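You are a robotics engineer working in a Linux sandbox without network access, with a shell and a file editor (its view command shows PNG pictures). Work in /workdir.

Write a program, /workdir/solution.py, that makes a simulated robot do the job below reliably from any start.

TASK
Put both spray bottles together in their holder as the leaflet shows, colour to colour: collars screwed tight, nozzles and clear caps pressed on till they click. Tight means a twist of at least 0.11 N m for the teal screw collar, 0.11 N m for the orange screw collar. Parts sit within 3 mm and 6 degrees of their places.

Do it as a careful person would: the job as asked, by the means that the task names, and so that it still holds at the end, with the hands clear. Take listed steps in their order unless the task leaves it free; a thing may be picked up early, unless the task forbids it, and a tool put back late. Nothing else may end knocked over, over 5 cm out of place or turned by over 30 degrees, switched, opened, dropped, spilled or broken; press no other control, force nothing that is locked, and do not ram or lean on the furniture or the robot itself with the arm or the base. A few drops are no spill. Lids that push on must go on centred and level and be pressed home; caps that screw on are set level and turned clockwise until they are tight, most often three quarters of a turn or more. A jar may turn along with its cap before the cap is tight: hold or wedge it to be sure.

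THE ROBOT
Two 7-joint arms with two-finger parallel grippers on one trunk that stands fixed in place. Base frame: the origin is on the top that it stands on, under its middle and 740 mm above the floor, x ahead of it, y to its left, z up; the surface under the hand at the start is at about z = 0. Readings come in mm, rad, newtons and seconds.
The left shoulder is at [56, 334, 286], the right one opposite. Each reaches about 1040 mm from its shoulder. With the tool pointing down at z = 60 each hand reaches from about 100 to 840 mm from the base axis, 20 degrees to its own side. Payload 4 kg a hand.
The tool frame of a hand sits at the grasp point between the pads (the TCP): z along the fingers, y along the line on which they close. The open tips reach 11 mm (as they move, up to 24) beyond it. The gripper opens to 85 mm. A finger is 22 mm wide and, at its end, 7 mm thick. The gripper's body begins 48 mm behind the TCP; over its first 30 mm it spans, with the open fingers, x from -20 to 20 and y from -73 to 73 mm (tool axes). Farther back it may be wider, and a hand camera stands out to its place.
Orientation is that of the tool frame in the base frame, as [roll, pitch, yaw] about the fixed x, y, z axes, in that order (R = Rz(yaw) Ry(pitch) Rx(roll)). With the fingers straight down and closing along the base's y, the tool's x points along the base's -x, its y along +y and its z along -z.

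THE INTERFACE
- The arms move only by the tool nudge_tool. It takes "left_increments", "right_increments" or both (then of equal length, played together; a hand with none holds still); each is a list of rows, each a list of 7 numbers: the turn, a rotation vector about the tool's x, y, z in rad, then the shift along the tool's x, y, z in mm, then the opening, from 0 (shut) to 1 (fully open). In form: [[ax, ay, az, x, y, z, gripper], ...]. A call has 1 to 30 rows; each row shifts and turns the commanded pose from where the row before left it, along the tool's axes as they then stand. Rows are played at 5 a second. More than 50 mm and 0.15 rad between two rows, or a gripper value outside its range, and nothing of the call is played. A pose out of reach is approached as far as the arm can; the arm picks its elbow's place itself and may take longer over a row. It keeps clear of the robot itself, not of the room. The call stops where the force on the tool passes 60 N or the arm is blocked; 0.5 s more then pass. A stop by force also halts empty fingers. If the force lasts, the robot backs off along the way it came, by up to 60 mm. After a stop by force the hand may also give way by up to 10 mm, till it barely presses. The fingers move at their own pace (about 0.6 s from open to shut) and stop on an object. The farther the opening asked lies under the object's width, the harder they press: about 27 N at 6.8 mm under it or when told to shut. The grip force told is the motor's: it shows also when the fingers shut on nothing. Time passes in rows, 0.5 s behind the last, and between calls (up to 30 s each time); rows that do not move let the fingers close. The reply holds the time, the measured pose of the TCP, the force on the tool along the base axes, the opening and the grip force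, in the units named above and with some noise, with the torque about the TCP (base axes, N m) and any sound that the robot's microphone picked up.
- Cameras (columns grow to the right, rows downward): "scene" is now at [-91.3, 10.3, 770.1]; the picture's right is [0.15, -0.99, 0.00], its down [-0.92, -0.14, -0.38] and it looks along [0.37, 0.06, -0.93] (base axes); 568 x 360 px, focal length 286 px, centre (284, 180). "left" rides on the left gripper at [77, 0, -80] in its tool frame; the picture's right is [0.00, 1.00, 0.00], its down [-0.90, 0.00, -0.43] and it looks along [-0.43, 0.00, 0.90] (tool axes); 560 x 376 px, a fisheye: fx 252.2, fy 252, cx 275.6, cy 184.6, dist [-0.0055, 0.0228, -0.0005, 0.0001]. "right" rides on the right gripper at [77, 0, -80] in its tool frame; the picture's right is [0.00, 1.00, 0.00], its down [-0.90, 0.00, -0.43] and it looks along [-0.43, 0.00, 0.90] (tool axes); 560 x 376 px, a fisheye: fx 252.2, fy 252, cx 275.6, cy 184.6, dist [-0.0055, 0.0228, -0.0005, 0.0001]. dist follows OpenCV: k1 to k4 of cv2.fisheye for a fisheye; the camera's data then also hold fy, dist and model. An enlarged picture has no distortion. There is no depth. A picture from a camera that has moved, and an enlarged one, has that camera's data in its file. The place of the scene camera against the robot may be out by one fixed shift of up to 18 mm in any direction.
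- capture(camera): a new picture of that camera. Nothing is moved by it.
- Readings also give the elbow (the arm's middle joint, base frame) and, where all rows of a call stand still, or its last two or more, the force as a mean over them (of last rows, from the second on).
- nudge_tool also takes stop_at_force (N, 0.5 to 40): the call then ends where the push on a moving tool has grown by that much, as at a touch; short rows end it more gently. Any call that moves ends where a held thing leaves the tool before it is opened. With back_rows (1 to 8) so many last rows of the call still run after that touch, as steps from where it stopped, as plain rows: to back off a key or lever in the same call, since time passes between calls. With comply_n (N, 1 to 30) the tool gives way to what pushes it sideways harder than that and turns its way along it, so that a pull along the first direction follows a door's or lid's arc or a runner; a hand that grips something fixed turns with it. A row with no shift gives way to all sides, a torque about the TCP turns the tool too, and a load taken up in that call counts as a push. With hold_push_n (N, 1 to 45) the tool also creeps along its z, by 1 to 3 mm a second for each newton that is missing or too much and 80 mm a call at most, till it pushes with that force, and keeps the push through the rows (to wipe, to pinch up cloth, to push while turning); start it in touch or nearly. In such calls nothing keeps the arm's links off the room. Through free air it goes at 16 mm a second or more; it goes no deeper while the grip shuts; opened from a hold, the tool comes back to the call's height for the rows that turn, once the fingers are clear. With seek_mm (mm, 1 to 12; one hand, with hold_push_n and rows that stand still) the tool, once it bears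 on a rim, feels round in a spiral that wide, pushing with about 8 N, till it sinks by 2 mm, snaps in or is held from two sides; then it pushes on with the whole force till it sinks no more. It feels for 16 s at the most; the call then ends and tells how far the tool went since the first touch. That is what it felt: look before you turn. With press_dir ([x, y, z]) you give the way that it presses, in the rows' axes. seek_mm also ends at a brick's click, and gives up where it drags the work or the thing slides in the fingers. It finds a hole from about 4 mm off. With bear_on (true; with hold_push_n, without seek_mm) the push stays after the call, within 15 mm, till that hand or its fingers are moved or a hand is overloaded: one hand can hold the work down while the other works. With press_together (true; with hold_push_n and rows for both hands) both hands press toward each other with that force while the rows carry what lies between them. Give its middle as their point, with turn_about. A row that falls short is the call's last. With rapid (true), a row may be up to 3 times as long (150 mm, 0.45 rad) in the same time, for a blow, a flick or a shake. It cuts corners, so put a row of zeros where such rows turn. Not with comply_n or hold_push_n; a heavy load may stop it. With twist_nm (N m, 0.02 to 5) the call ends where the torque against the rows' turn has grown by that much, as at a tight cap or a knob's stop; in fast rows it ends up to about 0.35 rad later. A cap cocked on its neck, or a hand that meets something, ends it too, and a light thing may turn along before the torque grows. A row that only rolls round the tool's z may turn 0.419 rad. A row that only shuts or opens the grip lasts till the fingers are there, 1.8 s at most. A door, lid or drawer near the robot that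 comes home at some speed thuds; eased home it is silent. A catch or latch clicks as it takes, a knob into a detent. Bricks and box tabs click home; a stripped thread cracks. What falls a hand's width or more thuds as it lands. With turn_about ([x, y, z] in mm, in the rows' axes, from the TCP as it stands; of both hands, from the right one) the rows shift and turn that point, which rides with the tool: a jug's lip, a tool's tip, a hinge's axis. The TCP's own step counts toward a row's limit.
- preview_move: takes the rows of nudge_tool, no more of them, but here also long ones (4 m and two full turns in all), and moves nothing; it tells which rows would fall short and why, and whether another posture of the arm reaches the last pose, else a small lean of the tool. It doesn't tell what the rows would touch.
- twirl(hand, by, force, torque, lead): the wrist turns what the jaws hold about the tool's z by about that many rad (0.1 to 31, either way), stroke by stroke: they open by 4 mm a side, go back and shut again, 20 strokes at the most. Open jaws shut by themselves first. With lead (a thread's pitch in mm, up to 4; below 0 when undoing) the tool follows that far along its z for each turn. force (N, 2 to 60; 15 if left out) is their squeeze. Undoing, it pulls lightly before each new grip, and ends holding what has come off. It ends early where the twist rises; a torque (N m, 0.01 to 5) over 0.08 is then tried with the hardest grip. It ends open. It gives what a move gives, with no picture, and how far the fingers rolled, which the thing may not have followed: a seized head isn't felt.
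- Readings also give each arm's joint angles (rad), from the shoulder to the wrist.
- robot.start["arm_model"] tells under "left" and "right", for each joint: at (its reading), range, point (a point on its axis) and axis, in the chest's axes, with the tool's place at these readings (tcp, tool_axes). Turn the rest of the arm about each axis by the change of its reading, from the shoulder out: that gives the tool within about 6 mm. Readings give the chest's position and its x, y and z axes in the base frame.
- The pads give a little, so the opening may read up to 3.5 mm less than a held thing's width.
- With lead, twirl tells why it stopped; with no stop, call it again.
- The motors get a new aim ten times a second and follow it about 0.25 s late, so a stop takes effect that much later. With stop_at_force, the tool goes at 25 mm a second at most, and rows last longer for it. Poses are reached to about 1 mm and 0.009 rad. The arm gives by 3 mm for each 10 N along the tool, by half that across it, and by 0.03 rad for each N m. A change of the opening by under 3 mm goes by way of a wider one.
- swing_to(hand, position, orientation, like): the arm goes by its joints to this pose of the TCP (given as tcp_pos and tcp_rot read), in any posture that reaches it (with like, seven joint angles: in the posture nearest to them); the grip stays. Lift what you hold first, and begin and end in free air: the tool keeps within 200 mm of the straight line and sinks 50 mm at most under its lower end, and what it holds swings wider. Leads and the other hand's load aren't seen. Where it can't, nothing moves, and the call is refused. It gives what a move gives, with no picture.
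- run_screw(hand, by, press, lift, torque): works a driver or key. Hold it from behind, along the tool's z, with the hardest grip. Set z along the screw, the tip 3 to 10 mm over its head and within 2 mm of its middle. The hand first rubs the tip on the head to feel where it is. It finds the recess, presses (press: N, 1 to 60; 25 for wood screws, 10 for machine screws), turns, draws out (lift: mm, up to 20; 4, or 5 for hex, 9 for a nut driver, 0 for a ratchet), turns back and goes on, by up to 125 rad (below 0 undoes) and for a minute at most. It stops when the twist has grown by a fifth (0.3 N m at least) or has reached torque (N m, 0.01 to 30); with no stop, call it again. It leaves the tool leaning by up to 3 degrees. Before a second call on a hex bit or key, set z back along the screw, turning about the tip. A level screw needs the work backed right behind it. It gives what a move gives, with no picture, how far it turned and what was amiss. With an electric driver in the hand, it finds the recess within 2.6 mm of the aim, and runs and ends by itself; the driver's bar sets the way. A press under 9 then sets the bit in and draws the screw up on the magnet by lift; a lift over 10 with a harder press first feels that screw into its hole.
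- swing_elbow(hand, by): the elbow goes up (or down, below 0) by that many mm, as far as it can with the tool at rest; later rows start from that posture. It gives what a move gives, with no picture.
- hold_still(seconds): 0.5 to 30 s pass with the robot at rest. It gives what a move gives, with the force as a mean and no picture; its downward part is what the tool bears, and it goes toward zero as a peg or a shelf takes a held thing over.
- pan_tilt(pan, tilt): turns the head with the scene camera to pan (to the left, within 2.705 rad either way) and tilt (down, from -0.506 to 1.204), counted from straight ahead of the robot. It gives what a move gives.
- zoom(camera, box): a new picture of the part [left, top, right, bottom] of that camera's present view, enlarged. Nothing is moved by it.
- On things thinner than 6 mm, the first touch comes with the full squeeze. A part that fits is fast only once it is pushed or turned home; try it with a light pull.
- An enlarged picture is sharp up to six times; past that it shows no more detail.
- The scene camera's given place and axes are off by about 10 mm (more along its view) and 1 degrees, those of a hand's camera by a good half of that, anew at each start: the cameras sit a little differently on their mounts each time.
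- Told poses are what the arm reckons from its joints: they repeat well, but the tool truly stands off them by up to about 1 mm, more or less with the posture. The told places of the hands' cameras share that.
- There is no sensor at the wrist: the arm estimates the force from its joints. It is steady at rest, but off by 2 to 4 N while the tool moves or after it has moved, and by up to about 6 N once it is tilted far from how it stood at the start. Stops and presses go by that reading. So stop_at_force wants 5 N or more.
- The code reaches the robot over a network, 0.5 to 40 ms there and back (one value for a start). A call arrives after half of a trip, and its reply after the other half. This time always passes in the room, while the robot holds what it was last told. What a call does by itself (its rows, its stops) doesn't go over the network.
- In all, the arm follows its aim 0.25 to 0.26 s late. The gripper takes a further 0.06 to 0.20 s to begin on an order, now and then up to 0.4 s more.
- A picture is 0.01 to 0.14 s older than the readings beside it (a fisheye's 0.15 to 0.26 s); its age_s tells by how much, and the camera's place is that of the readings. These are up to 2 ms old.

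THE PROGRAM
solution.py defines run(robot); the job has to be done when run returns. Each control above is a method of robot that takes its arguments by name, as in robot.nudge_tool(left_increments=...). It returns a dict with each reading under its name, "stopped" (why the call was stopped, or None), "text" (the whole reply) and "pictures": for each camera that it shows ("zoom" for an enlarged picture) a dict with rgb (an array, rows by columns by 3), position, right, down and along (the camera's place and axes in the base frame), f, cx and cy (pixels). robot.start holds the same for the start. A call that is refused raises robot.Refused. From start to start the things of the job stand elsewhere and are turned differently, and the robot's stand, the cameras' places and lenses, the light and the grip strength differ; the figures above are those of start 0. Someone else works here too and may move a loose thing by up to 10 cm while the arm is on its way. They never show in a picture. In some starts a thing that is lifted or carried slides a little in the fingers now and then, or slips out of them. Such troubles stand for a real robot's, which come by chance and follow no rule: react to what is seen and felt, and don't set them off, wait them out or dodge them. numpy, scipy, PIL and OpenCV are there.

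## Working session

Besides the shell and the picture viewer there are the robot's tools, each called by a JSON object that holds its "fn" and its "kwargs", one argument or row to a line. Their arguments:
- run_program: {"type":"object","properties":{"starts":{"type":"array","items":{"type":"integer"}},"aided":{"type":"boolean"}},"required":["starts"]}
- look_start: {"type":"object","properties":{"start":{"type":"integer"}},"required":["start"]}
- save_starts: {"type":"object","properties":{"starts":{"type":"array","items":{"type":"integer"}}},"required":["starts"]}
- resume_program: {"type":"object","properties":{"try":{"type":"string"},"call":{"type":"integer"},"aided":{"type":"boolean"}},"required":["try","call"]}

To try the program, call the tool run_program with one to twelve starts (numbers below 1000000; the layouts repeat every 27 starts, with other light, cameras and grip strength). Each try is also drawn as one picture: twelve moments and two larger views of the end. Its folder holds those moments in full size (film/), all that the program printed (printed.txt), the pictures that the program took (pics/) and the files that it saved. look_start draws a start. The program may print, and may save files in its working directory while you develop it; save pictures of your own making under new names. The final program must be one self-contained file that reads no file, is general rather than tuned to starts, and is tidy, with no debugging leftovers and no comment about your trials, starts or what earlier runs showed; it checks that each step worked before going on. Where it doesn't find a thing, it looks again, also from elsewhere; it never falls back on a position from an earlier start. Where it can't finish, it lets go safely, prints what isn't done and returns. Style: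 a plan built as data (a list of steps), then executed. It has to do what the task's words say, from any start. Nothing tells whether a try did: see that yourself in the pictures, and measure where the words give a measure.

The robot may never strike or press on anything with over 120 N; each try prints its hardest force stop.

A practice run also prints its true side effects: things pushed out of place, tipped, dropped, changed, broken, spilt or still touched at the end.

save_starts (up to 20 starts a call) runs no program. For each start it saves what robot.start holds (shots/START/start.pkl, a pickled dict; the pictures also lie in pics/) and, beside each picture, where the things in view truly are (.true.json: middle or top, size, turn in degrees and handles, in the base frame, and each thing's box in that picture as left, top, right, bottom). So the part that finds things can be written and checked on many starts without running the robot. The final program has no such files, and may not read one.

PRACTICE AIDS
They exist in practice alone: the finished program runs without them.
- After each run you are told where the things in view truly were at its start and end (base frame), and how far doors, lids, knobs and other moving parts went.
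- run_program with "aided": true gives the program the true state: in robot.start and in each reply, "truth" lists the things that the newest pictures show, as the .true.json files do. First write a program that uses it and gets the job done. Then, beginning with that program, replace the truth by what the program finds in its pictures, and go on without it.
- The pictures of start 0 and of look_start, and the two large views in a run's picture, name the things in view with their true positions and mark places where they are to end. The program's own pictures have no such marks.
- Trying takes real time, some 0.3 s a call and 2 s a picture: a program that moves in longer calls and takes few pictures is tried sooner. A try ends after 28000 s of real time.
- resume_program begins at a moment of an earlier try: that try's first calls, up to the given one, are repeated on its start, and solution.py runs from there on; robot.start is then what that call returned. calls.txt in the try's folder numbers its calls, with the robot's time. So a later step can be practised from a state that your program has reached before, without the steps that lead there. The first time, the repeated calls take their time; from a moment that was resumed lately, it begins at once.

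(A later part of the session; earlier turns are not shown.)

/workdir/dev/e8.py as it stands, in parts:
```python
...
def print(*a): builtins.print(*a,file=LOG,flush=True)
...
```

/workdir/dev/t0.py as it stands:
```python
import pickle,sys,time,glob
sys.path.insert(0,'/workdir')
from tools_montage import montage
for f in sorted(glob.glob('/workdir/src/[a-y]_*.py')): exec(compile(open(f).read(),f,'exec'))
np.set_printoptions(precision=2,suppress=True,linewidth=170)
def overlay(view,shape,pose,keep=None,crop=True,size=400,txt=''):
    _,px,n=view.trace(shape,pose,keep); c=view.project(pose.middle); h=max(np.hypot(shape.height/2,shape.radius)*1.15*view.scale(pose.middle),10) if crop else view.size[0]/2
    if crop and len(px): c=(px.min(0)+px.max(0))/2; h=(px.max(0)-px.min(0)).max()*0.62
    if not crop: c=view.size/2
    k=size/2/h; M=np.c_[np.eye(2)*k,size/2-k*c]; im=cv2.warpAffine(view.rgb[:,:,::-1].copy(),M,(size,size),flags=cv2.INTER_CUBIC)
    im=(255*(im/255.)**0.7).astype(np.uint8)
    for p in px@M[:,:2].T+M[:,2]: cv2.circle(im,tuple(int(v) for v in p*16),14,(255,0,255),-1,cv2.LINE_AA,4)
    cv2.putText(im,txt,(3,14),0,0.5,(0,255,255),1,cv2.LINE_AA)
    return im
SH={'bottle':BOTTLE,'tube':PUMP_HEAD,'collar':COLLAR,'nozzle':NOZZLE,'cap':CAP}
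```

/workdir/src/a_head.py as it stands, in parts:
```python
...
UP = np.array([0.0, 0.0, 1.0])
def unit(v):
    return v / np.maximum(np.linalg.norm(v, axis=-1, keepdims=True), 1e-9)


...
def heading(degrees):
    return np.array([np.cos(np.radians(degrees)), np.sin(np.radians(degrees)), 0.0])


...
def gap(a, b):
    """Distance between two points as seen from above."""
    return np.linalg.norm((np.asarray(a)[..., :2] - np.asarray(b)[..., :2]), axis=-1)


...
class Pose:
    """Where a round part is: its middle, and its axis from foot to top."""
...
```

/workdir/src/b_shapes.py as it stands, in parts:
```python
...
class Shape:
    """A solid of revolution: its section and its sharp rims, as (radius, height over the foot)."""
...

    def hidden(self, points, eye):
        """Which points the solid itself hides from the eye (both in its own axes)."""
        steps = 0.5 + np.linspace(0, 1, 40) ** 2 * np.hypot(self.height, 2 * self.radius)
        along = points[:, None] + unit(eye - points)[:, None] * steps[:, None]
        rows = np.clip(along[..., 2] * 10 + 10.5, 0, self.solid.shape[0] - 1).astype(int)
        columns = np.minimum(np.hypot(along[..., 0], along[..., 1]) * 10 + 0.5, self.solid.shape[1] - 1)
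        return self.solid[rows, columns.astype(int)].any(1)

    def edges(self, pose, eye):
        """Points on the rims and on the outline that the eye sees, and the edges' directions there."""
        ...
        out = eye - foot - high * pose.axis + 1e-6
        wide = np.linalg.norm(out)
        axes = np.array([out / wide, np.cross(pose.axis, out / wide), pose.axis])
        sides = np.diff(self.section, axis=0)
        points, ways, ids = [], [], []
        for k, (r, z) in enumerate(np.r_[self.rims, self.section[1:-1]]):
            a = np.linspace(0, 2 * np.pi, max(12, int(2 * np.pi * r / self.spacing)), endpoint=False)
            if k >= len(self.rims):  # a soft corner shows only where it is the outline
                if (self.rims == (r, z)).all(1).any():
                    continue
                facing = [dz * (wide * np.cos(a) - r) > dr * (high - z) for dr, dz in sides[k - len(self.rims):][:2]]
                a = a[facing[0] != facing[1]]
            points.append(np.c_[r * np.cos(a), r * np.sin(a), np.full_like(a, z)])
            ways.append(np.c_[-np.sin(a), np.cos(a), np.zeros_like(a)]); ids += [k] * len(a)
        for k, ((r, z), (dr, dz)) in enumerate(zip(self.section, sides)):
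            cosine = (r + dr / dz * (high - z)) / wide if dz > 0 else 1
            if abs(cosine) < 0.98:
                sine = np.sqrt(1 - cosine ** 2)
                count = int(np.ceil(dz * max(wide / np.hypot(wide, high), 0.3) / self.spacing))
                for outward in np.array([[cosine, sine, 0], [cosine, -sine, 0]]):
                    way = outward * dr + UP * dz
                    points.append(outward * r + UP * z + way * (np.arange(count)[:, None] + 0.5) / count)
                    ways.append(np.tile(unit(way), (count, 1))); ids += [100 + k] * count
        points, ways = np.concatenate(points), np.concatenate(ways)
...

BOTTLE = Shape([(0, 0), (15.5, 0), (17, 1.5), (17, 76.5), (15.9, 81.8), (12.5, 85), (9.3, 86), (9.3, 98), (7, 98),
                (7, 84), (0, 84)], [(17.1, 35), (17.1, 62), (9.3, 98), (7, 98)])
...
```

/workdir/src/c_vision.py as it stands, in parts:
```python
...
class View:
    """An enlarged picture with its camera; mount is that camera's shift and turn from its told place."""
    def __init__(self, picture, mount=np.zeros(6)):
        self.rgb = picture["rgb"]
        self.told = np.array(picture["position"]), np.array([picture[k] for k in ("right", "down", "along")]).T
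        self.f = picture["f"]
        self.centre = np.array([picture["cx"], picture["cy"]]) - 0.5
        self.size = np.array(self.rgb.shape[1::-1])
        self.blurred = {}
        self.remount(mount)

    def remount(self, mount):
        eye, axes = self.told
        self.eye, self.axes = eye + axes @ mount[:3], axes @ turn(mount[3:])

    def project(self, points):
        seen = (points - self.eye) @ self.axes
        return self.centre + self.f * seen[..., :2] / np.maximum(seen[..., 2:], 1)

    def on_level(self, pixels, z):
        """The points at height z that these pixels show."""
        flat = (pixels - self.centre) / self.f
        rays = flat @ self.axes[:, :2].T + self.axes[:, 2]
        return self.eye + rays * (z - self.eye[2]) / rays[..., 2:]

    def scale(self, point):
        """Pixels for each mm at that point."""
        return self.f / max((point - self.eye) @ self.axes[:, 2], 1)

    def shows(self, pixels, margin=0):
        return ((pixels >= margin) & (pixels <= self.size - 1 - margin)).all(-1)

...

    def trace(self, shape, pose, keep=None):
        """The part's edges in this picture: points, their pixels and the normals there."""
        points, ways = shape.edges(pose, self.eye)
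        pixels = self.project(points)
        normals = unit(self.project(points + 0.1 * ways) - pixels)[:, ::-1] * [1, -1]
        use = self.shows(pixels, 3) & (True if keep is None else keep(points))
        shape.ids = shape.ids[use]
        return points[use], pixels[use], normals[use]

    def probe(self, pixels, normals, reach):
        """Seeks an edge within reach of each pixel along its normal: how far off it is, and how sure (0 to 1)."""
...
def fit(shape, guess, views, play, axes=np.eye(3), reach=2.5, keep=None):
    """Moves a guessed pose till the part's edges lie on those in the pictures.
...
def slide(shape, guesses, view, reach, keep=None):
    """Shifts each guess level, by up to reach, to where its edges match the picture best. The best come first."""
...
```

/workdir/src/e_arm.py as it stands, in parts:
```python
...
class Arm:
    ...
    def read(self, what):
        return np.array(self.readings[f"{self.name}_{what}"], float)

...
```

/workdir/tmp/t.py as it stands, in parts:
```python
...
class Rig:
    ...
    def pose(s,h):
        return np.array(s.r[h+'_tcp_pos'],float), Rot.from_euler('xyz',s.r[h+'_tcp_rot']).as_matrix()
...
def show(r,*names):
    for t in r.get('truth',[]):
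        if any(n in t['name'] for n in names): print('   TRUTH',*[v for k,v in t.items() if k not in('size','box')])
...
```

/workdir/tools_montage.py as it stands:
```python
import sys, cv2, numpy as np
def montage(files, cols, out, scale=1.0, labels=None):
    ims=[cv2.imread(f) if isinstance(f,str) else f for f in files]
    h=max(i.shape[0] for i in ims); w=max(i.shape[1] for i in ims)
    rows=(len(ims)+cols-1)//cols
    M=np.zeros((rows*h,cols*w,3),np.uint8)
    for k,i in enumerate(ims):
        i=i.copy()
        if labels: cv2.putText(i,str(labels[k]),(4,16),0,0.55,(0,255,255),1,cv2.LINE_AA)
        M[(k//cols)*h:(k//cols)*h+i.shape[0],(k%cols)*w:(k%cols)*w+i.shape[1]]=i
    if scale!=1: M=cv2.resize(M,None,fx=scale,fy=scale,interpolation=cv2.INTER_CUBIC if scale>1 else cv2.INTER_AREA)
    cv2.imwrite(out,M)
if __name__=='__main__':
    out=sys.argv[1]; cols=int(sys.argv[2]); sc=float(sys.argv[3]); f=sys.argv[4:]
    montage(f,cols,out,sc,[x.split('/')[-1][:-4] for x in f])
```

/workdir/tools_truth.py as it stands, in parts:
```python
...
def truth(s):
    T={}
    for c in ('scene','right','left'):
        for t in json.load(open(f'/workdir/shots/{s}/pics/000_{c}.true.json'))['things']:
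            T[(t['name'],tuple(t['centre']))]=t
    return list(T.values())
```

View /workdir/tmp/a.png

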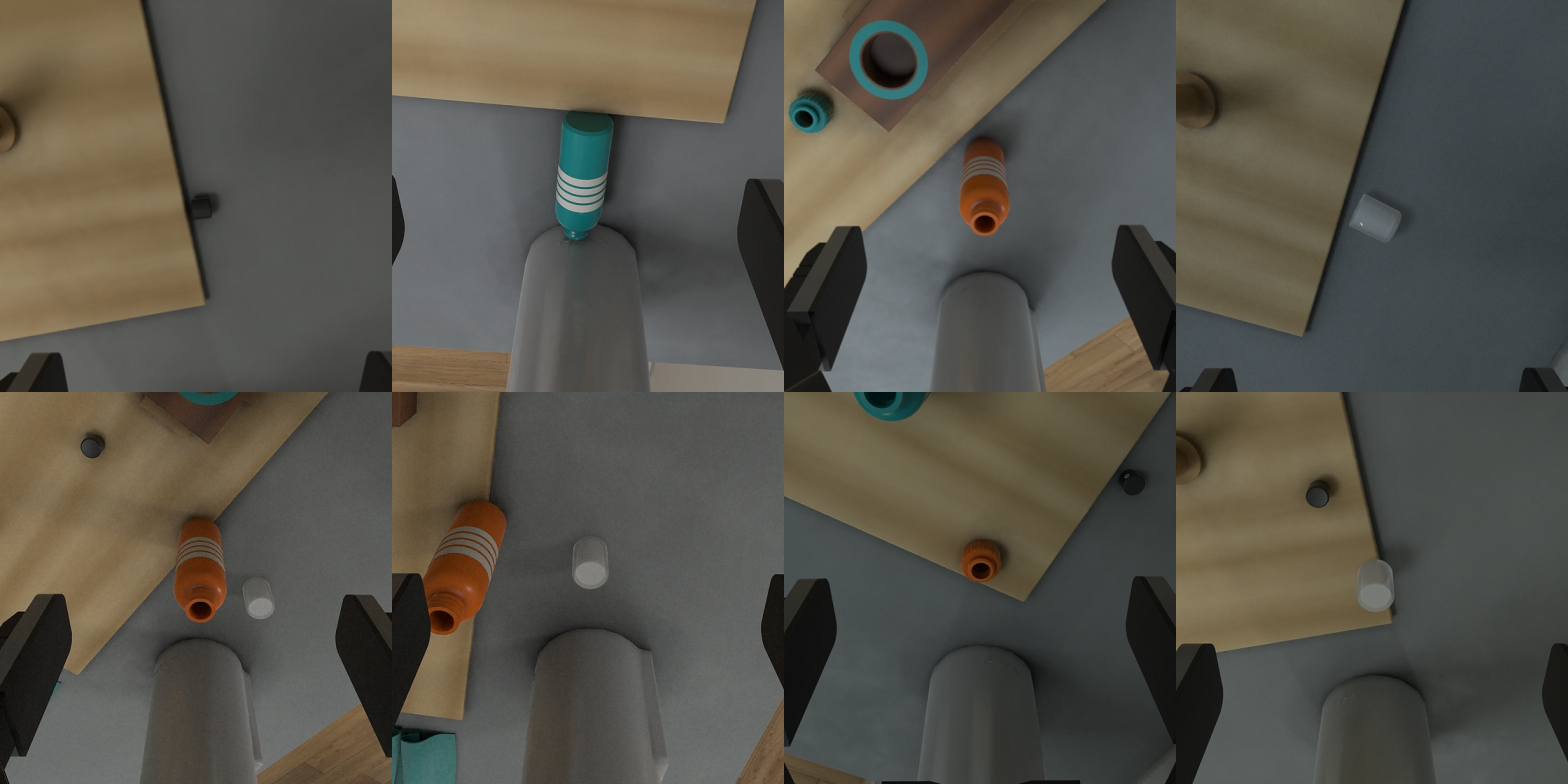

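```bash
cd /workdir; python - <<'EOF'
s=open('src/b_shapes.py').read()
a=s.index("BOTTLE = ")
s=s[:a]+'''BOTTLE = Shape([(0, 0), (15.5, 0), (17, 1.3), (17, 76), (15.8, 81.8), (12.5, 85), (9.2, 86), (9.2, 98), (6.8, 98),
                (6.8, 84), (0, 84)], [(17.1, 35), (17.1, 62.5), (9.2, 98), (6.8, 98)])
PUMP = Shape([(0, 0), (1.25, 0), (1.25, 55), (4.75, 63), (4.75, 88), (9, 88), (9, 90), (6, 90), (6, 101),
              (5.2, 102), (1.9, 102), (1.9, 110), (0, 110)], [(6, 101), (1.9, 110)])
PUMP_TOP = Shape([(0, 0), (9, 0), (9, 2), (6, 2), (6, 13), (5.2, 14), (1.9, 14), (1.9, 22), (0, 22)],
                 [(6, 13), (1.9, 22)])
COLLAR = Shape([(10, 0), (13.8, 0), (13.9, 15), (12.8, 16), (9.4, 16), (9.4, 22), (6.7, 22), (6.7, 14), (10, 14)],
               [(10, 0), (13.9, 15), (9.4, 22), (6.7, 22)])
NOZZLE = Shape([(2.6, 0), (7.4, 0), (7.4, 12), (6.5, 13), (0, 13), (0, 7), (2.6, 7)],
               [(2.6, 0), (7.4, 0), (7.4, 12), (6.5, 13)])
CAP = Shape([(0, 26.7), (9.8, 26.7), (9.8, 0), (12.4, 0), (12.4, 27.6), (11, 30), (0, 30)],
            [(9.8, 0), (12.4, 0), (11, 30)], clear=True)
RING = Shape([(19.35, 0), (26, 0)], [(19.35, 0), (26, 0)], clear=True)


@dataclass(frozen=True)
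class Kind:
    name: str
    shape: Shape
    tint: str


KINDS = [Kind("teal bottle", BOTTLE, "teal"), Kind("orange bottle", BOTTLE, "orange"),
         Kind("teal collar", COLLAR, "teal"), Kind("orange collar", COLLAR, "orange"),
         Kind("cap", CAP, "pale"), Kind("nozzle", NOZZLE, "dark")]


'''
s=s.replace("zip(self.section, sides)):\n","zip(self.section, sides)):\n").replace("if (self.rims == (r, z)).all(1).any():","if r == 0 or (self.rims == (r, z)).all(1).any():")
s=s.replace('''    def hidden(self''','''    def drop(self, axis):
        """How far its lowest point lies under its middle."""
        flat = np.sqrt(max(1 - axis[2] ** 2, 0))
        return (self.section[:, 0] * flat - (self.section[:, 1] - self.height / 2) * axis[2]).max()

    def hidden(self''')
open('src/b_shapes.py','w').write(s)
s=open('src/c_vision.py').read()
s=s.replace('''    def trace(self''','''    def tint(self, name):
        """How much each pixel has that tint, from 0 to 1. Dark and pale count against the surroundings."""
        if name not in self.tints:
            red, green, blue = cv2.split(cv2.GaussianBlur(self.rgb.astype(np.float32), (0, 0), 1) + 4)
            if name == "teal":
                share = (np.minimum(green, 1.2 * blue) - red) / green * 4 - 1
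            elif name == "orange":
                share = np.minimum(0.66 - green / red, 0.5 - blue / red) * 7
            else:
                level = blue if name == "pale" else np.maximum(red, blue)
                shrink = 1 / max(self.scale(self.on_level(self.size / 2, 0)), 1)
                small = cv2.resize(level.clip(0, 255).astype(np.uint8), None, fx=shrink, fy=shrink)
                around = cv2.resize(cv2.medianBlur(small, 71 if name == "pale" else 45), tuple(self.size)) + 1.0
                if name == "pale":
                    grey = (np.minimum(red, blue) / np.maximum(red, blue) - 0.55) * 6
                    share = np.minimum((level / around - 1.05) * 5, grey)
                else:
                    share = (0.88 - level / around) * 3.5
            self.tints[name] = share.clip(0, 1).astype(np.float32)
        return self.tints[name]

    def cover(self, shape, pose, grow=0.0):
        """The pixels that a part covers, with so many mm round it."""
        hull = cv2.convexHull(self.project(shape.edges(pose, self.eye)[0]).astype(np.int32))
        mask = cv2.fillConvexPoly(np.zeros(self.rgb.shape[:2], np.uint8), hull, 1)
        return cv2.polylines(mask, [hull], True, 1, int(2 * grow * self.scale(pose.middle)) + 1) > 0

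    def trace(self''').replace("self.blurred = {}","self.blurred, self.tints = {}, {}")
s+='''def spots(view, kind):
    """The pixels where a patch of the kind's tint and size stands out, the clearest first."""
    size = kind.shape.radius * view.scale(view.on_level(view.size / 2, 0))
    shrink = min(4 / size, 1)
    tint = cv2.resize(view.tint(kind.tint), None, fx=shrink, fy=shrink, interpolation=cv2.INTER_AREA)
    size *= shrink
    stands_out = cv2.GaussianBlur(tint, (0, 0), 0.7 * size) - cv2.GaussianBlur(tint, (0, 0), 2 * size)
    rows, columns = np.nonzero((stands_out == cv2.dilate(stands_out, np.ones((7, 7)))) & (stands_out > 0.12))
    order = np.argsort(-stands_out[rows, columns])
    return (np.c_[columns, rows][order] + 0.5) / shrink


def contrast(kind, pose, view):
    """How much more of the kind's tint lies inside its outline than just outside."""
    inside = view.cover(kind.shape, pose)
    outside = view.cover(kind.shape, pose, 5) & ~view.cover(kind.shape, pose, 1)
    tint = view.tint(kind.tint)
    return tint[inside].sum() / (inside.sum() + 1) - tint[outside].sum() / (outside.sum() + 1)


def lies(kind, view, pixel, ground):
    """The likeliest ways in which a part of that kind may stand or lie at this pixel, the best first."""
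    shape = kind.shape
    long = shape.height > 4 * shape.radius
    axes = [UP, -UP] + [heading(a) for a in np.arange(0, 360, 7.5 if long else 15)]
    if not long:
        axes += [unit(UP + 0.45 * heading(a)) for a in range(0, 360, 45)]
    guesses = []
    for axis in axes:
        floor = ground(view.on_level(pixel, 5 + shape.drop(axis)))
        guesses.append(Pose(view.on_level(pixel, floor + shape.drop(axis)), axis))
    slid = slide(shape, guesses, view, 4 + 0.35 * shape.height)
    tried = slid[:3] + [pose for pose in slid[3:] if abs(pose.axis[2]) == 1]
    tried += [Pose(slid[0].middle, -slid[0].axis)]
    poses = [fit(shape, pose, [view], [3, 3, 1.5, 0.1, 0.1, 0.1], reach=1.5 * shape.spacing + 1) for pose in tried]
    return sorted(poses, key=lambda pose: -pose.score)


'''
open('src/c_vision.py','w').write(s)
EOF
cat >> dev/t0.py <<'EOF'
SH['tube']=PUMP_TOP
def kindof(t):
    n=t['name'].split(); 
    return {'bottle':n[0]+' bottle','collar':n[0]+' collar','cap':'cap','nozzle':'nozzle'}.get(n[-1]) if 'holder' not in t['name'] else None
def load(st):
    f=glob.glob(f'/workdir/runs/01[46]_start{st}/data.pkl')[0]; d=pickle.load(open(f,'rb'))
    d['H']=np.array([t for t in d['truth0'] if 'holder' in t['name']][0]['centre']); d['H'][2]=37
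    from tools_truth import truth
    d['T']=[t for t in truth(st) if kindof(t)]
    return d
EOF
cat > dev/t5.py <<'EOF'
exec(open('dev/t0.py').read())
S={}; t0=time.time(); bad=[]
for st in map(int,sys.argv[2:]):
    d=load(st); H=d['H']; ground=lambda P:9.*(abs(P[0]-H[0]-75)<155 and abs(P[1]-H[1])<360)
    V=[View(p) for p in d['survey']] if sys.argv[1]=='s' else [View(p[1][2]) for p in d['parts']][::2]
    seen=set()
    for v in V:
        for k in KINDS:
            for px in spots(v,k):
                P=v.on_level(px,20)
                if not(50<P[0]<H[0]+250 and -560<P[1]<600): continue
                p=lies(k,v,px,ground)[0]; c=contrast(k,p,v)
                t=min((t for t in d['T'] if kindof(t)==k.name),key=lambda t:gap(t['centre'],p.middle)); ok=gap(t['centre'],p.middle)<(26 if sys.argv[1]=='s' else 12)
                near=min(d['T'],key=lambda t:gap(t['centre'],p.middle)); 
                inside=v.shows(v.project(p.middle),k.shape.radius*v.scale(p.middle))
                if not inside: continue
                if ok: seen.add(tuple(t['centre']))
                S.setdefault((k.name.split()[-1],ok),[]).append((p.score,c,abs(p.tilt-t['tilt'])))
                if (ok and (p.score<.42 or abs(p.tilt-t['tilt'])>20)) or (not ok and p.score*c>.16): bad.append(overlay(v,k.shape,p,size=200,txt=f"{st}{'T' if ok else 'F'} {p.score:.2f} {c:.2f} {p.tilt:.0f}"))
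    if sys.argv[1]=='s': print(st,'missed',[(t['name'],t['centre']) for t in d['T'] if tuple(t['centre']) not in seen])
for k,L in sorted(S.items()):
    L=np.array(L); print(k,len(L),'score',np.percentile(L[:,0],[0,10,50,90,100]),'contrast',np.percentile(L[:,1],[0,10,50,90,100]),'wrong tilt',(L[:,2]>20).sum() if k[1] else '')
print(time.time()-t0,len(bad)); montage(bad[:48],8,'tmp/a.png')
EOF
python dev/t5.py s 0 10 23 7 13 17 25 15
```

```text
Traceback (most recent call last):
  File "/workdir/dev/t5.py", line 1, in <module>
    exec(open('dev/t0.py').read())
    ~~~~^^^^^^^^^^^^^^^^^^^^^^^^^^
  File "<string>", line 15, in <module>
NameError: name 'PUMP_HEAD' is not defined
```

View /workdir/tmp/a.png

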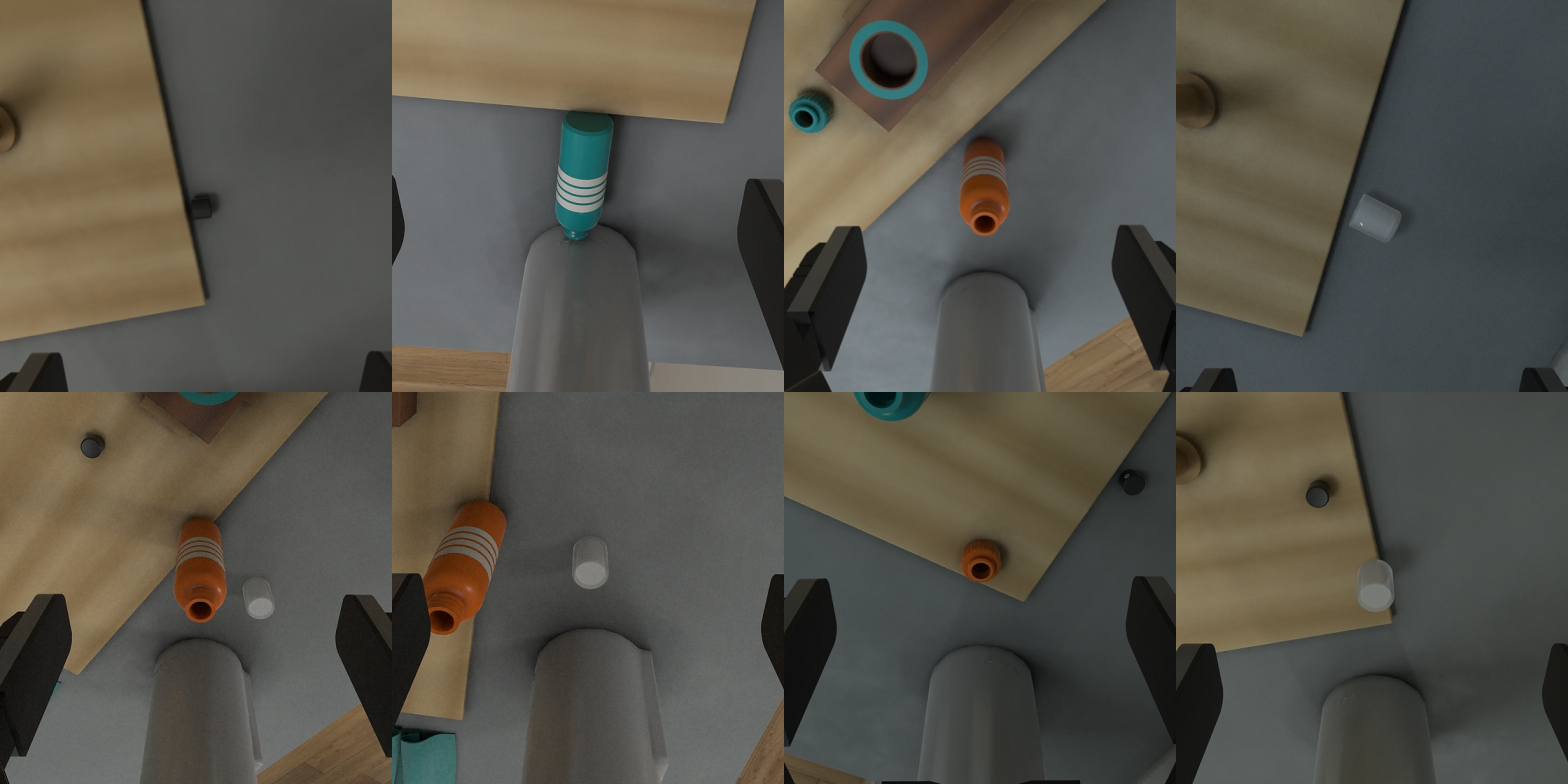

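```bash
cd /workdir; sed -i "s/'tube':PUMP_HEAD/'tube':PUMP_TOP/" dev/t0.py; export OMP_NUM_THREADS=1 OPENBLAS_NUM_THREADS=1; timeout 560 python dev/t5.py s 0 10 23 7 13 17 25 15
```

```text
0 missed []
10 missed []
23 missed []
7 missed [('black spray nozzle', [415.0, 273.0, 16.0])]
13 missed [('orange spray bottle', [460.0, 123.0, 58.0]), ('black spray nozzle', [311.0, -398.0, 16.0]), ('clear dust cap', [350.0, -372.0, 24.0]), ('orange screw collar', [360.0, -144.0, 20.0]), ('black spray nozzle', [428.0, -81.0, 16.0])]
17 missed []
25 missed []
15 missed []
('bottle', np.False_) 94 score [0.18 0.22 0.29 0.36 0.63] contrast [-0.16 -0.1   0.12  0.38  0.57] wrong tilt 
('bottle', np.True_) 26 score [0.53 0.57 0.65 0.72 0.77] contrast [0.58 0.58 0.63 0.65 0.69] wrong tilt 0
('cap', np.False_) 353 score [0.05 0.08 0.23 0.45 0.64] contrast [-0.28 -0.08  0.07  0.19  0.82] wrong tilt 
('cap', np.True_) 23 score [0.43 0.46 0.54 0.59 0.64] contrast [-0.15  0.5   0.74  0.89  0.91] wrong tilt 3
('collar', np.False_) 140 score [0.12 0.26 0.33 0.48 0.68] contrast [-0.6  -0.46  0.16  0.47  0.7 ] wrong tilt 
('collar', np.True_) 16 score [0.64 0.64 0.7  0.77 0.77] contrast [0.46 0.69 0.77 0.83 0.85] wrong tilt 1
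('nozzle', np.False_) 643 score [0.18 0.23 0.33 0.54 0.78] contrast [-0.35 -0.05  0.15  0.46  0.84] wrong tilt 
('nozzle', np.True_) 19 score [0.65 0.67 0.71 0.78 0.79] contrast [0.47 0.65 0.81 0.87 0.88] wrong tilt 1
184.1212863922119 133
```

View /workdir/tmp/a.png

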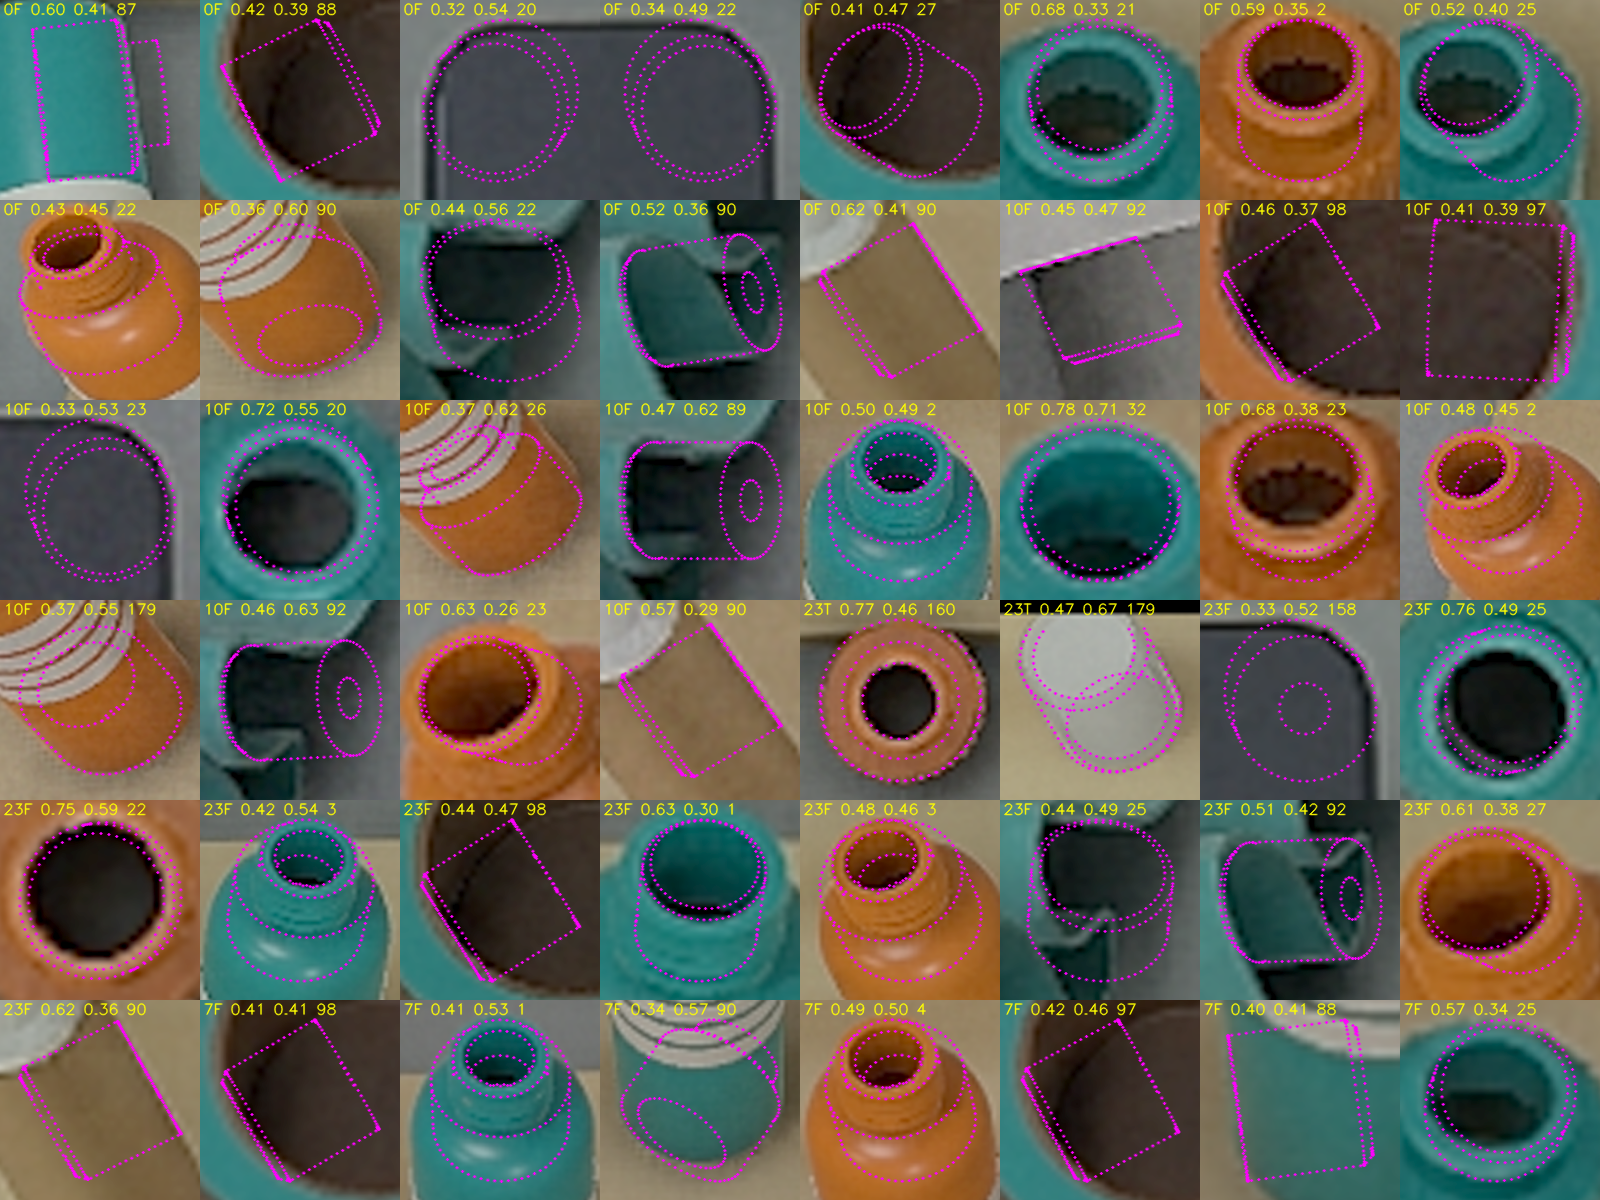

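```bash
cd /workdir; python - <<'EOF'
s=open('src/c_vision.py').read()
s=s.replace("share = (0.88 - level / around) * 3.5","share = np.minimum((0.88 - level / around) * 3.5, 2 - np.abs(red - blue) / around * 6)")
s+='''def ring_edges(view, guess, reach):
    """Finds a ring of the holder near a guess: its pose, the pixels on its edges and their radii."""
    guess = slide(RING, [Pose(guess, UP)], view, reach)[0]
    ring = fit(RING, guess, [view], [3, 3, 6, 0.02, 0.02, 0.02])
    points, pixels, normals = view.trace(RING, ring)
    off, sure = view.probe(pixels, normals, max(0.6 * view.scale(guess.middle), 1.5))
    good = (sure > 0.6) & (np.abs(off) < max(0.4 * view.scale(guess.middle), 1))
    ring = Pose(view.on_level(view.project(ring.middle), guess.middle[2]), UP, ring.score) if good.any() else ring
    return ring, (pixels + normals * off[:, None])[good], np.linalg.norm(points - points.mean(0) * 0 - CENTRE, axis=1)[good]


'''.replace("np.linalg.norm(points - points.mean(0) * 0 - CENTRE, axis=1)[good]","radii[good]").replace("    off, sure = view.probe(pixels, normals, max(0.6","    radii = np.linalg.norm(points - ring.middle, axis=1)\n    off, sure = view.probe(pixels, normals, max(0.6").replace(" if good.any() else ring","")
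s+='''def calibrate(sightings, rings, ring_play):
    """The camera's mount, and the places of the rings, that explain all sightings (view, ring, pixels, radii)."""
    def misses(values):
        found = [values[:3] / 12, values[3:6] / 0.015, values[6:] / ring_play]
        for view, k, pixels, radii in sightings:
            view.remount(values[:6])
            found.append((gap(view.on_level(pixels, HOLDER_TOP), rings[k][:2] + values[6 + 2 * k:][:2]) - radii) / 1.5)
        return np.concatenate(found)

    solved = least_squares(misses, np.zeros(10), x_scale=[1] * 3 + [0.003] * 3 + [1] * 4)
    miss = 1.5 * misses(solved.x)[10:].std()
    return solved.x[:6], rings + np.c_[solved.x[6:].reshape(2, 2), [0, 0]], miss


'''
open('src/c_vision.py','w').write(s)
EOF
cat > src/d_scene.py <<'EOF'
# ---------------------------------------------------------------- the work place

BOARD_TOP, HOLDER_TOP, STAND_TOP, POCKET_FLOOR = 9.0, 37.0, 101.0, 15.0
COLOURS = ("teal", "orange")


@dataclass(eq=False)
class Thing:
    kind: Kind
    pose: Pose
    merit: float = 1.0


class Scene:
    """The board with its holder and pump stands, placed by the two rings, and what has been seen on it."""

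    def __init__(self, rings):
        self.rings = rings
        across = unit(rings[0] - rings[1])
        across = across * np.sign(across[1])
        self.axes = np.array([np.cross(across, UP), across, UP]).T
        self.origin = rings.mean(0) * [1, 1, 0]
        self.stands = [self.point(75, side * 250, STAND_TOP) for side in (1, -1)]
        self.loose = []
        self.built = []

    def point(self, ahead, across, z):
        return self.origin + self.axes @ [ahead, across, z]

    def ground(self, points, margin=0.0):
        """The height of the table, the board or the holder under these points, or within margin of them."""
        ahead, across, _ = np.moveaxis((points - self.origin) @ self.axes, -1, 0)
        level = np.zeros_like(ahead)
        for middle, deep, wide, top in ((75, 155, 360, BOARD_TOP), (0, 43, 96, 19), (0, 33, 86, HOLDER_TOP)):
            level = np.where((np.abs(ahead - middle) < deep + margin) & (np.abs(across) < wide + margin), top, level)
        return level

    def within(self, points):
        """Which points are in front of the leaflet, off the wall and away from the robot's own columns."""
        ahead, across, z = np.moveaxis((points - self.origin) @ self.axes, -1, 0)
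        free = (across > -590) & ((ahead < 240 + 0.2 * z) | (np.abs(across) > 330) | (z > 290))
        for column, radius in (((60, 330), 50), ((60, -330), 50), ((0, 0), 62)):
            free &= gap(points, column) > radius
        return free

    def room(self, points, margin):
        """How high the lowest of these points stays over whatever is under it or within margin of that."""
        level = self.ground(points, margin)
        for stand in self.stands:
            distance = gap(points, stand) - margin
            level = np.maximum(level, np.where(distance < 10, STAND_TOP, np.where(distance < 17, 16, 0)))
        for thing in self.loose + self.built:
            shape, pose = thing.kind.shape, thing.pose
            lean = np.linalg.norm(pose.axis[:2])
            way = heading(np.degrees(np.arctan2(pose.axis[1], pose.axis[0])))
            along, aside = np.abs((points - pose.middle) @ np.c_[way, np.cross(UP, way)]).T
            beyond = np.maximum(along - shape.height / 2 * lean, 0) / (shape.radius * abs(pose.axis[2]) + margin + 0.01)
            under = np.hypot(beyond, aside / (shape.radius + margin)) < 1
            level = np.maximum(level, under * (pose.middle[2] + shape.drop(-pose.axis)))
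        return (points[:, 2] - level).min()

    def scan(self, view, kinds=KINDS):
        """Notes the loose parts that a picture shows. Bigger parts come first and claim their pixels."""
        claimed = np.zeros(view.rgb.shape[:2], bool)
        known = [(RING, Pose(ring, UP)) for ring in self.rings] + [(t.kind.shape, t.pose) for t in self.built]
        for shape, pose in known + [(PUMP_TOP, Pose(stand + 11 * UP, UP)) for stand in self.stands]:
            claimed |= view.cover(shape, pose, 2)
        found = []
        for kind in kinds:
            for pixel in spots(view, kind)[:12]:
                column, row = pixel.astype(int)
                point = view.on_level(pixel, 15)
                if claimed[row, column] or point[0] < 0 or not self.within(point):
                    continue
                pose = lies(kind, view, pixel, self.ground)[0]
                merit = pose.score * contrast(kind, pose, view)
                if merit > 0.2 and pose.score > 0.4:
                    found.append(Thing(kind, pose, merit))
                    claimed |= view.cover(kind.shape, pose, 1)
        for thing in found:
            self.note(thing)
        return found

    def note(self, thing):
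        """Adds a loose part, in place of an earlier sighting of it."""
        self.loose = [other for other in self.loose if other.kind is not thing.kind
                      or gap(other.pose.middle, thing.pose.middle) > 8 + thing.kind.shape.radius] + [thing]


def find_rings(views):
    """The holder's two rings in pictures of the table, as (view, place) for each colour; None if they are not there."""
    found = {colour: [] for colour in COLOURS}
    for colour, candidates in found.items():
        for view in views:
            for pixel in spots(view, Kind("ring", RING, colour))[:6]:
                ring = ring_edges(view, view.on_level(pixel, HOLDER_TOP), 26)[0]
                if ring.score > 0.45:
                    candidates.append((view, ring))
    pairs = [(a, b) for a in found["teal"] for b in found["orange"] if abs(gap(a[1].middle, b[1].middle) - 90) < 8]
    best = max(pairs, key=lambda pair: pair[0][1].score + pair[1][1].score, default=None)
    return best and [(view, ring.middle) for view, ring in best]


def sight(view, k, place, reach):
    """One ring in one picture, as calibrate takes it; an empty list if it does not show."""
    ring, pixels, radii = ring_edges(view, place, reach)
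    return [(view, k, pixels, radii)] if ring.score > 0.45 else []


EOF
cat > dev/t6.py <<'EOF'
exec(open('dev/t0.py').read())
cal={}; bad=[]
for st in map(int,sys.argv[1:]):
    d=load(st); H=d['H']; t0=time.time()
    V=[View(p) for p in d['survey']]; fr=find_rings(V); rings=np.array([p for v,p in fr]); t1=time.time()
    for h in ('left','right'):
        W=[View(r[2]) for r in d['rings'] if r[0]==h and len(r)==3][:6]
        S=[s for v in W for k in (0,1) for s in sight(v,k,rings[k],30)]
        cal[st,h],rr,miss=calibrate(S,rings,50); print(st,h,len(S),cal[st,h]*[1,1,1,57,57,57],(rr-H-[[0,45,0],[0,-45,0]])[:,:2].ravel(),'miss %.2f'%miss)
    t2=time.time()
    m,_,miss=calibrate([s for k,(v,p) in enumerate(fr) for s in sight(v,k,p,5)],rr,0.1); cal[st,'scene']=m; cal[st,'rings']=rr
    sc=Scene(rr)
    for v in V: v.remount(m); sc.scan(v)
    errs=[]
    for t in d['T']:
        c=[x for x in sc.loose if x.kind.name==kindof(t) and gap(x.pose.middle,t['centre'])<25]
        if not c: print('  MISSED',t['name'],t['centre']); continue
        x=max(c,key=lambda x:x.merit); errs.append('%.0f/%.2f'%(gap(x.pose.middle,t['centre']),x.merit)); sc.loose.remove(x)
    print('  err/merit',*errs,'false',[(x.kind.name,x.pose.middle[:2].round().tolist(),round(float(x.merit),2)) for x in sc.loose],'t %.1f %.1f %.1f'%(t1-t0,t2-t1,time.time()-t2))
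pickle.dump(cal,open('tmp/cal.pkl','wb'))
EOF
export OMP_NUM_THREADS=1 OPENBLAS_NUM_THREADS=1; timeout 560 python dev/t6.py 0 10 23 7 13 17 25 15
```

```text
0 left 12 [ 0.25  4.16  5.98  0.43 -0.06 -0.05] [0.72 0.89 0.75 0.87] miss 0.21
0 right 12 [ 2.26 -0.1   0.84  0.55  0.03 -0.01] [0.15 0.31 0.63 0.39] miss 0.16
  err/merit 1/0.38 1/0.41 1/0.59 4/0.65 2/0.41 2/0.55 1/0.65 0/0.54 false [('orange bottle', [378.0, 412.0], 0.31), ('nozzle', [354.0, 491.0], 0.24), ('nozzle', [590.0, 742.0], 0.31)] t 0.2 0.4 12.8
10 left 12 [0.19 3.22 6.74 0.28 0.47 0.43] [-0.12  0.87 -0.85  0.93] miss 0.20
10 right 11 [-5.21  2.96 12.07 -0.55 -0.14 -0.08] [-0.09 -0.77  0.12 -0.86] miss 0.22
  err/merit 1/0.48 1/0.45 1/0.60 1/0.67 1/0.51 1/0.60 0/0.45 0/0.56 false [('nozzle', [61.0, -487.0], 0.23), ('nozzle', [306.0, 487.0], 0.31), ('nozzle', [601.0, 605.0], 0.25), ('nozzle', [582.0, 593.0], 0.23), ('nozzle', [541.0, 739.0], 0.4)] t 0.2 0.5 13.6
23 left 12 [-6.31 -0.12  2.32 -0.03 -0.22 -0.46] [-1.36  0.48 -0.3   0.46] miss 0.14
23 right 11 [  1.75   1.39 -11.93   0.29  -0.14   0.01] [ 0.11  0.61 -0.56  0.61] miss 0.17
  err/merit 1/0.46 2/0.44 2/0.63 1/0.59 2/0.51 1/0.35 2/0.66 1/0.38 false [('nozzle', [354.0, 439.0], 0.27), ('nozzle', [405.0, 692.0], 0.33)] t 0.2 0.5 12.7
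7 left 10 [-1.66  0.48 -0.93 -0.02  0.03  0.62] [ 0.36 -1.26  0.41 -1.19] miss 0.06
7 right 10 [-6.17  1.    4.03 -0.38  0.46 -0.2 ] [-0.37  0.33  0.08  0.04] miss 0.28
  MISSED black spray nozzle [415.0, 273.0, 16.0]
  err/merit 1/0.45 1/0.44 1/0.60 3/0.52 0/0.43 6/0.59 3/0.38 false [('nozzle', [37.0, -449.0], 0.21), ('nozzle', [622.0, 489.0], 0.23), ('nozzle', [358.0, 634.0], 0.23)] t 0.2 0.4 13.6Traceback (most recent call last):
  File "/workdir/dev/t6.py", line 5, in <module>
    V=[View(p) for p in d['survey']]; fr=find_rings(V); rings=np.array([p for v,p in fr]); t1=time.time()
                                                                                     ^^
TypeError: 'NoneType' object is not iterable
```

```bash
cd /workdir; python -c "
import pickle,numpy as np,cv2
from tools_montage import montage
ims=[]
for st in (13,7):
    s=pickle.load(open(f'runs/016_start{st}/data.pkl','rb'))['survey']
    ims+=[s[i]['rgb'][:,:,::-1].copy() for i in ((5,4,3,2,1,0) if st==13 else (5,4,3))]
montage(ims,3,'tmp/a.png',0.8)
"; python - <<'EOF'
exec(open('/workdir/dev/t0.py').read())
d=load(13)
for v in [View(p) for p in d['survey']]:
    for c in COLOURS:
        for px in spots(v,Kind('r',RING,c))[:6]:
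            r=ring_edges(v,v.on_level(px,37),26)[0]
            if r.score>.3: print(c,r.middle,r.score)
EOF
```

```text
teal [ 123.52 -290.64   37.  ] 0.3580437801450486
teal [273.13   6.03  37.  ] 0.48704210140197285
teal [271.25   4.98  37.  ] 0.41125180582996135
orange [464.5  142.74  37.  ] 0.3297056630133911
```

View /workdir/tmp/a.png

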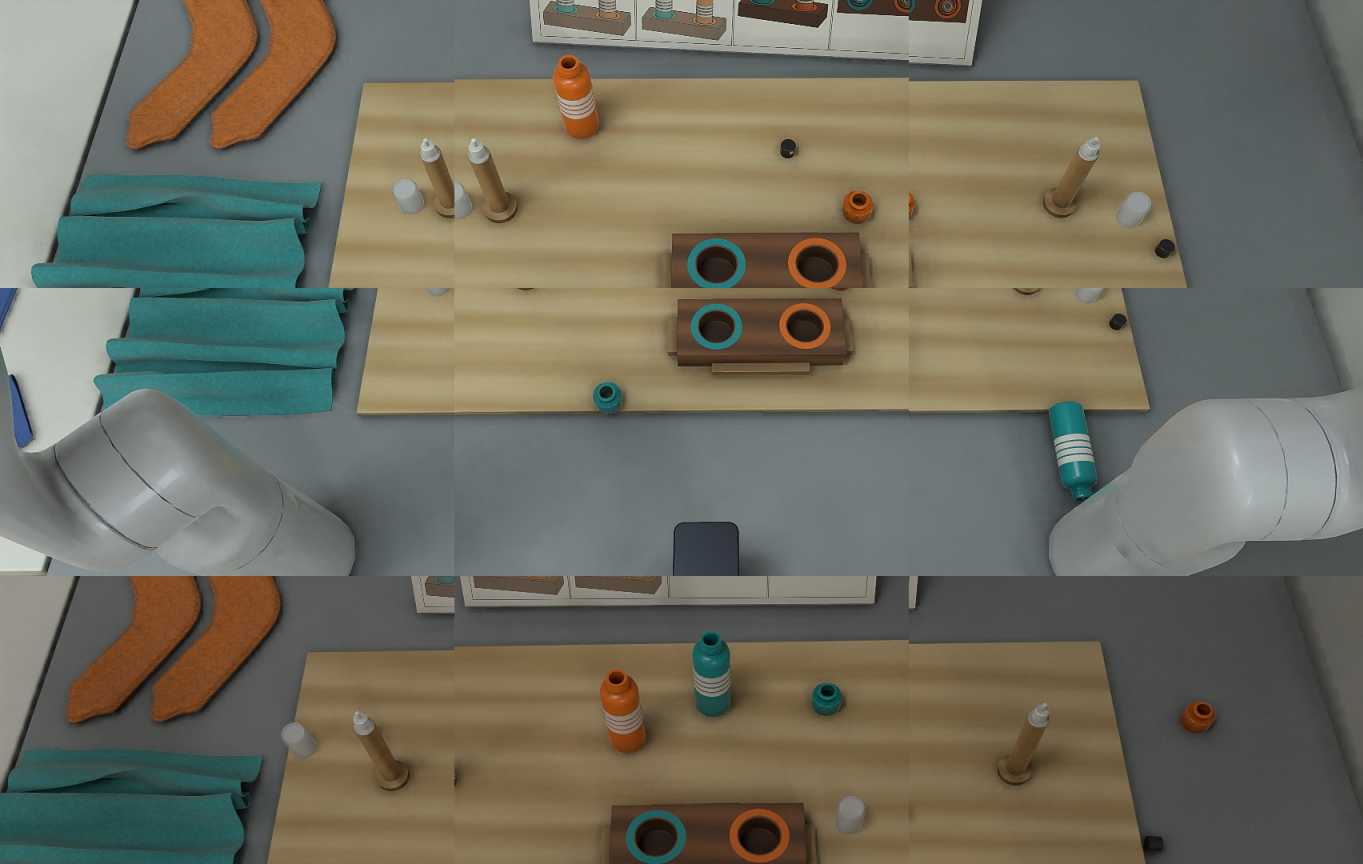

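```bash
cd /workdir; python - <<'EOF'
exec(open('/workdir/dev/t0.py').read())
d=load(13); v=View(d['survey'][1]); ims=[]
for c in COLOURS:
    ims.append(cv2.resize(cv2.cvtColor((v.tint(c)*255).astype(np.uint8),cv2.COLOR_GRAY2BGR),(400,254)))
    print(c,spots(v,Kind('r',RING,c)))
for P in ([273,6,37],[273,-84,37]):
    g=slide(RING,[Pose(np.array(P,float),UP)],v,26)[0]; r=fit(RING,g,[v],[3,3,6,.02,.02,.02]); print(g,r)
    ims.append(overlay(v,RING,r))
montage(ims,4,'tmp/a.png')
EOF
```

```text
teal [[195.2  137.06]
 [328.1   53.99]]
orange []
Pose(middle=array([273.  ,   4.69,  37.  ]), axis=array([0., 0., 1.]), score=np.float64(0.7864541802206059)) Pose(middle=array([274.73,   4.6 ,  34.36]), axis=array([0.02, 0.01, 1.  ]), score=np.float64(0.478631599948221))
Pose(middle=array([273.  , -81.42,  37.  ]), axis=array([0., 0., 1.]), score=np.float64(0.7005311568073374)) Pose(middle=array([274.35, -81.47,  34.68]), axis=array([0.02, 0.  , 1.  ]), score=np.float64(0.4299106904301512))
```

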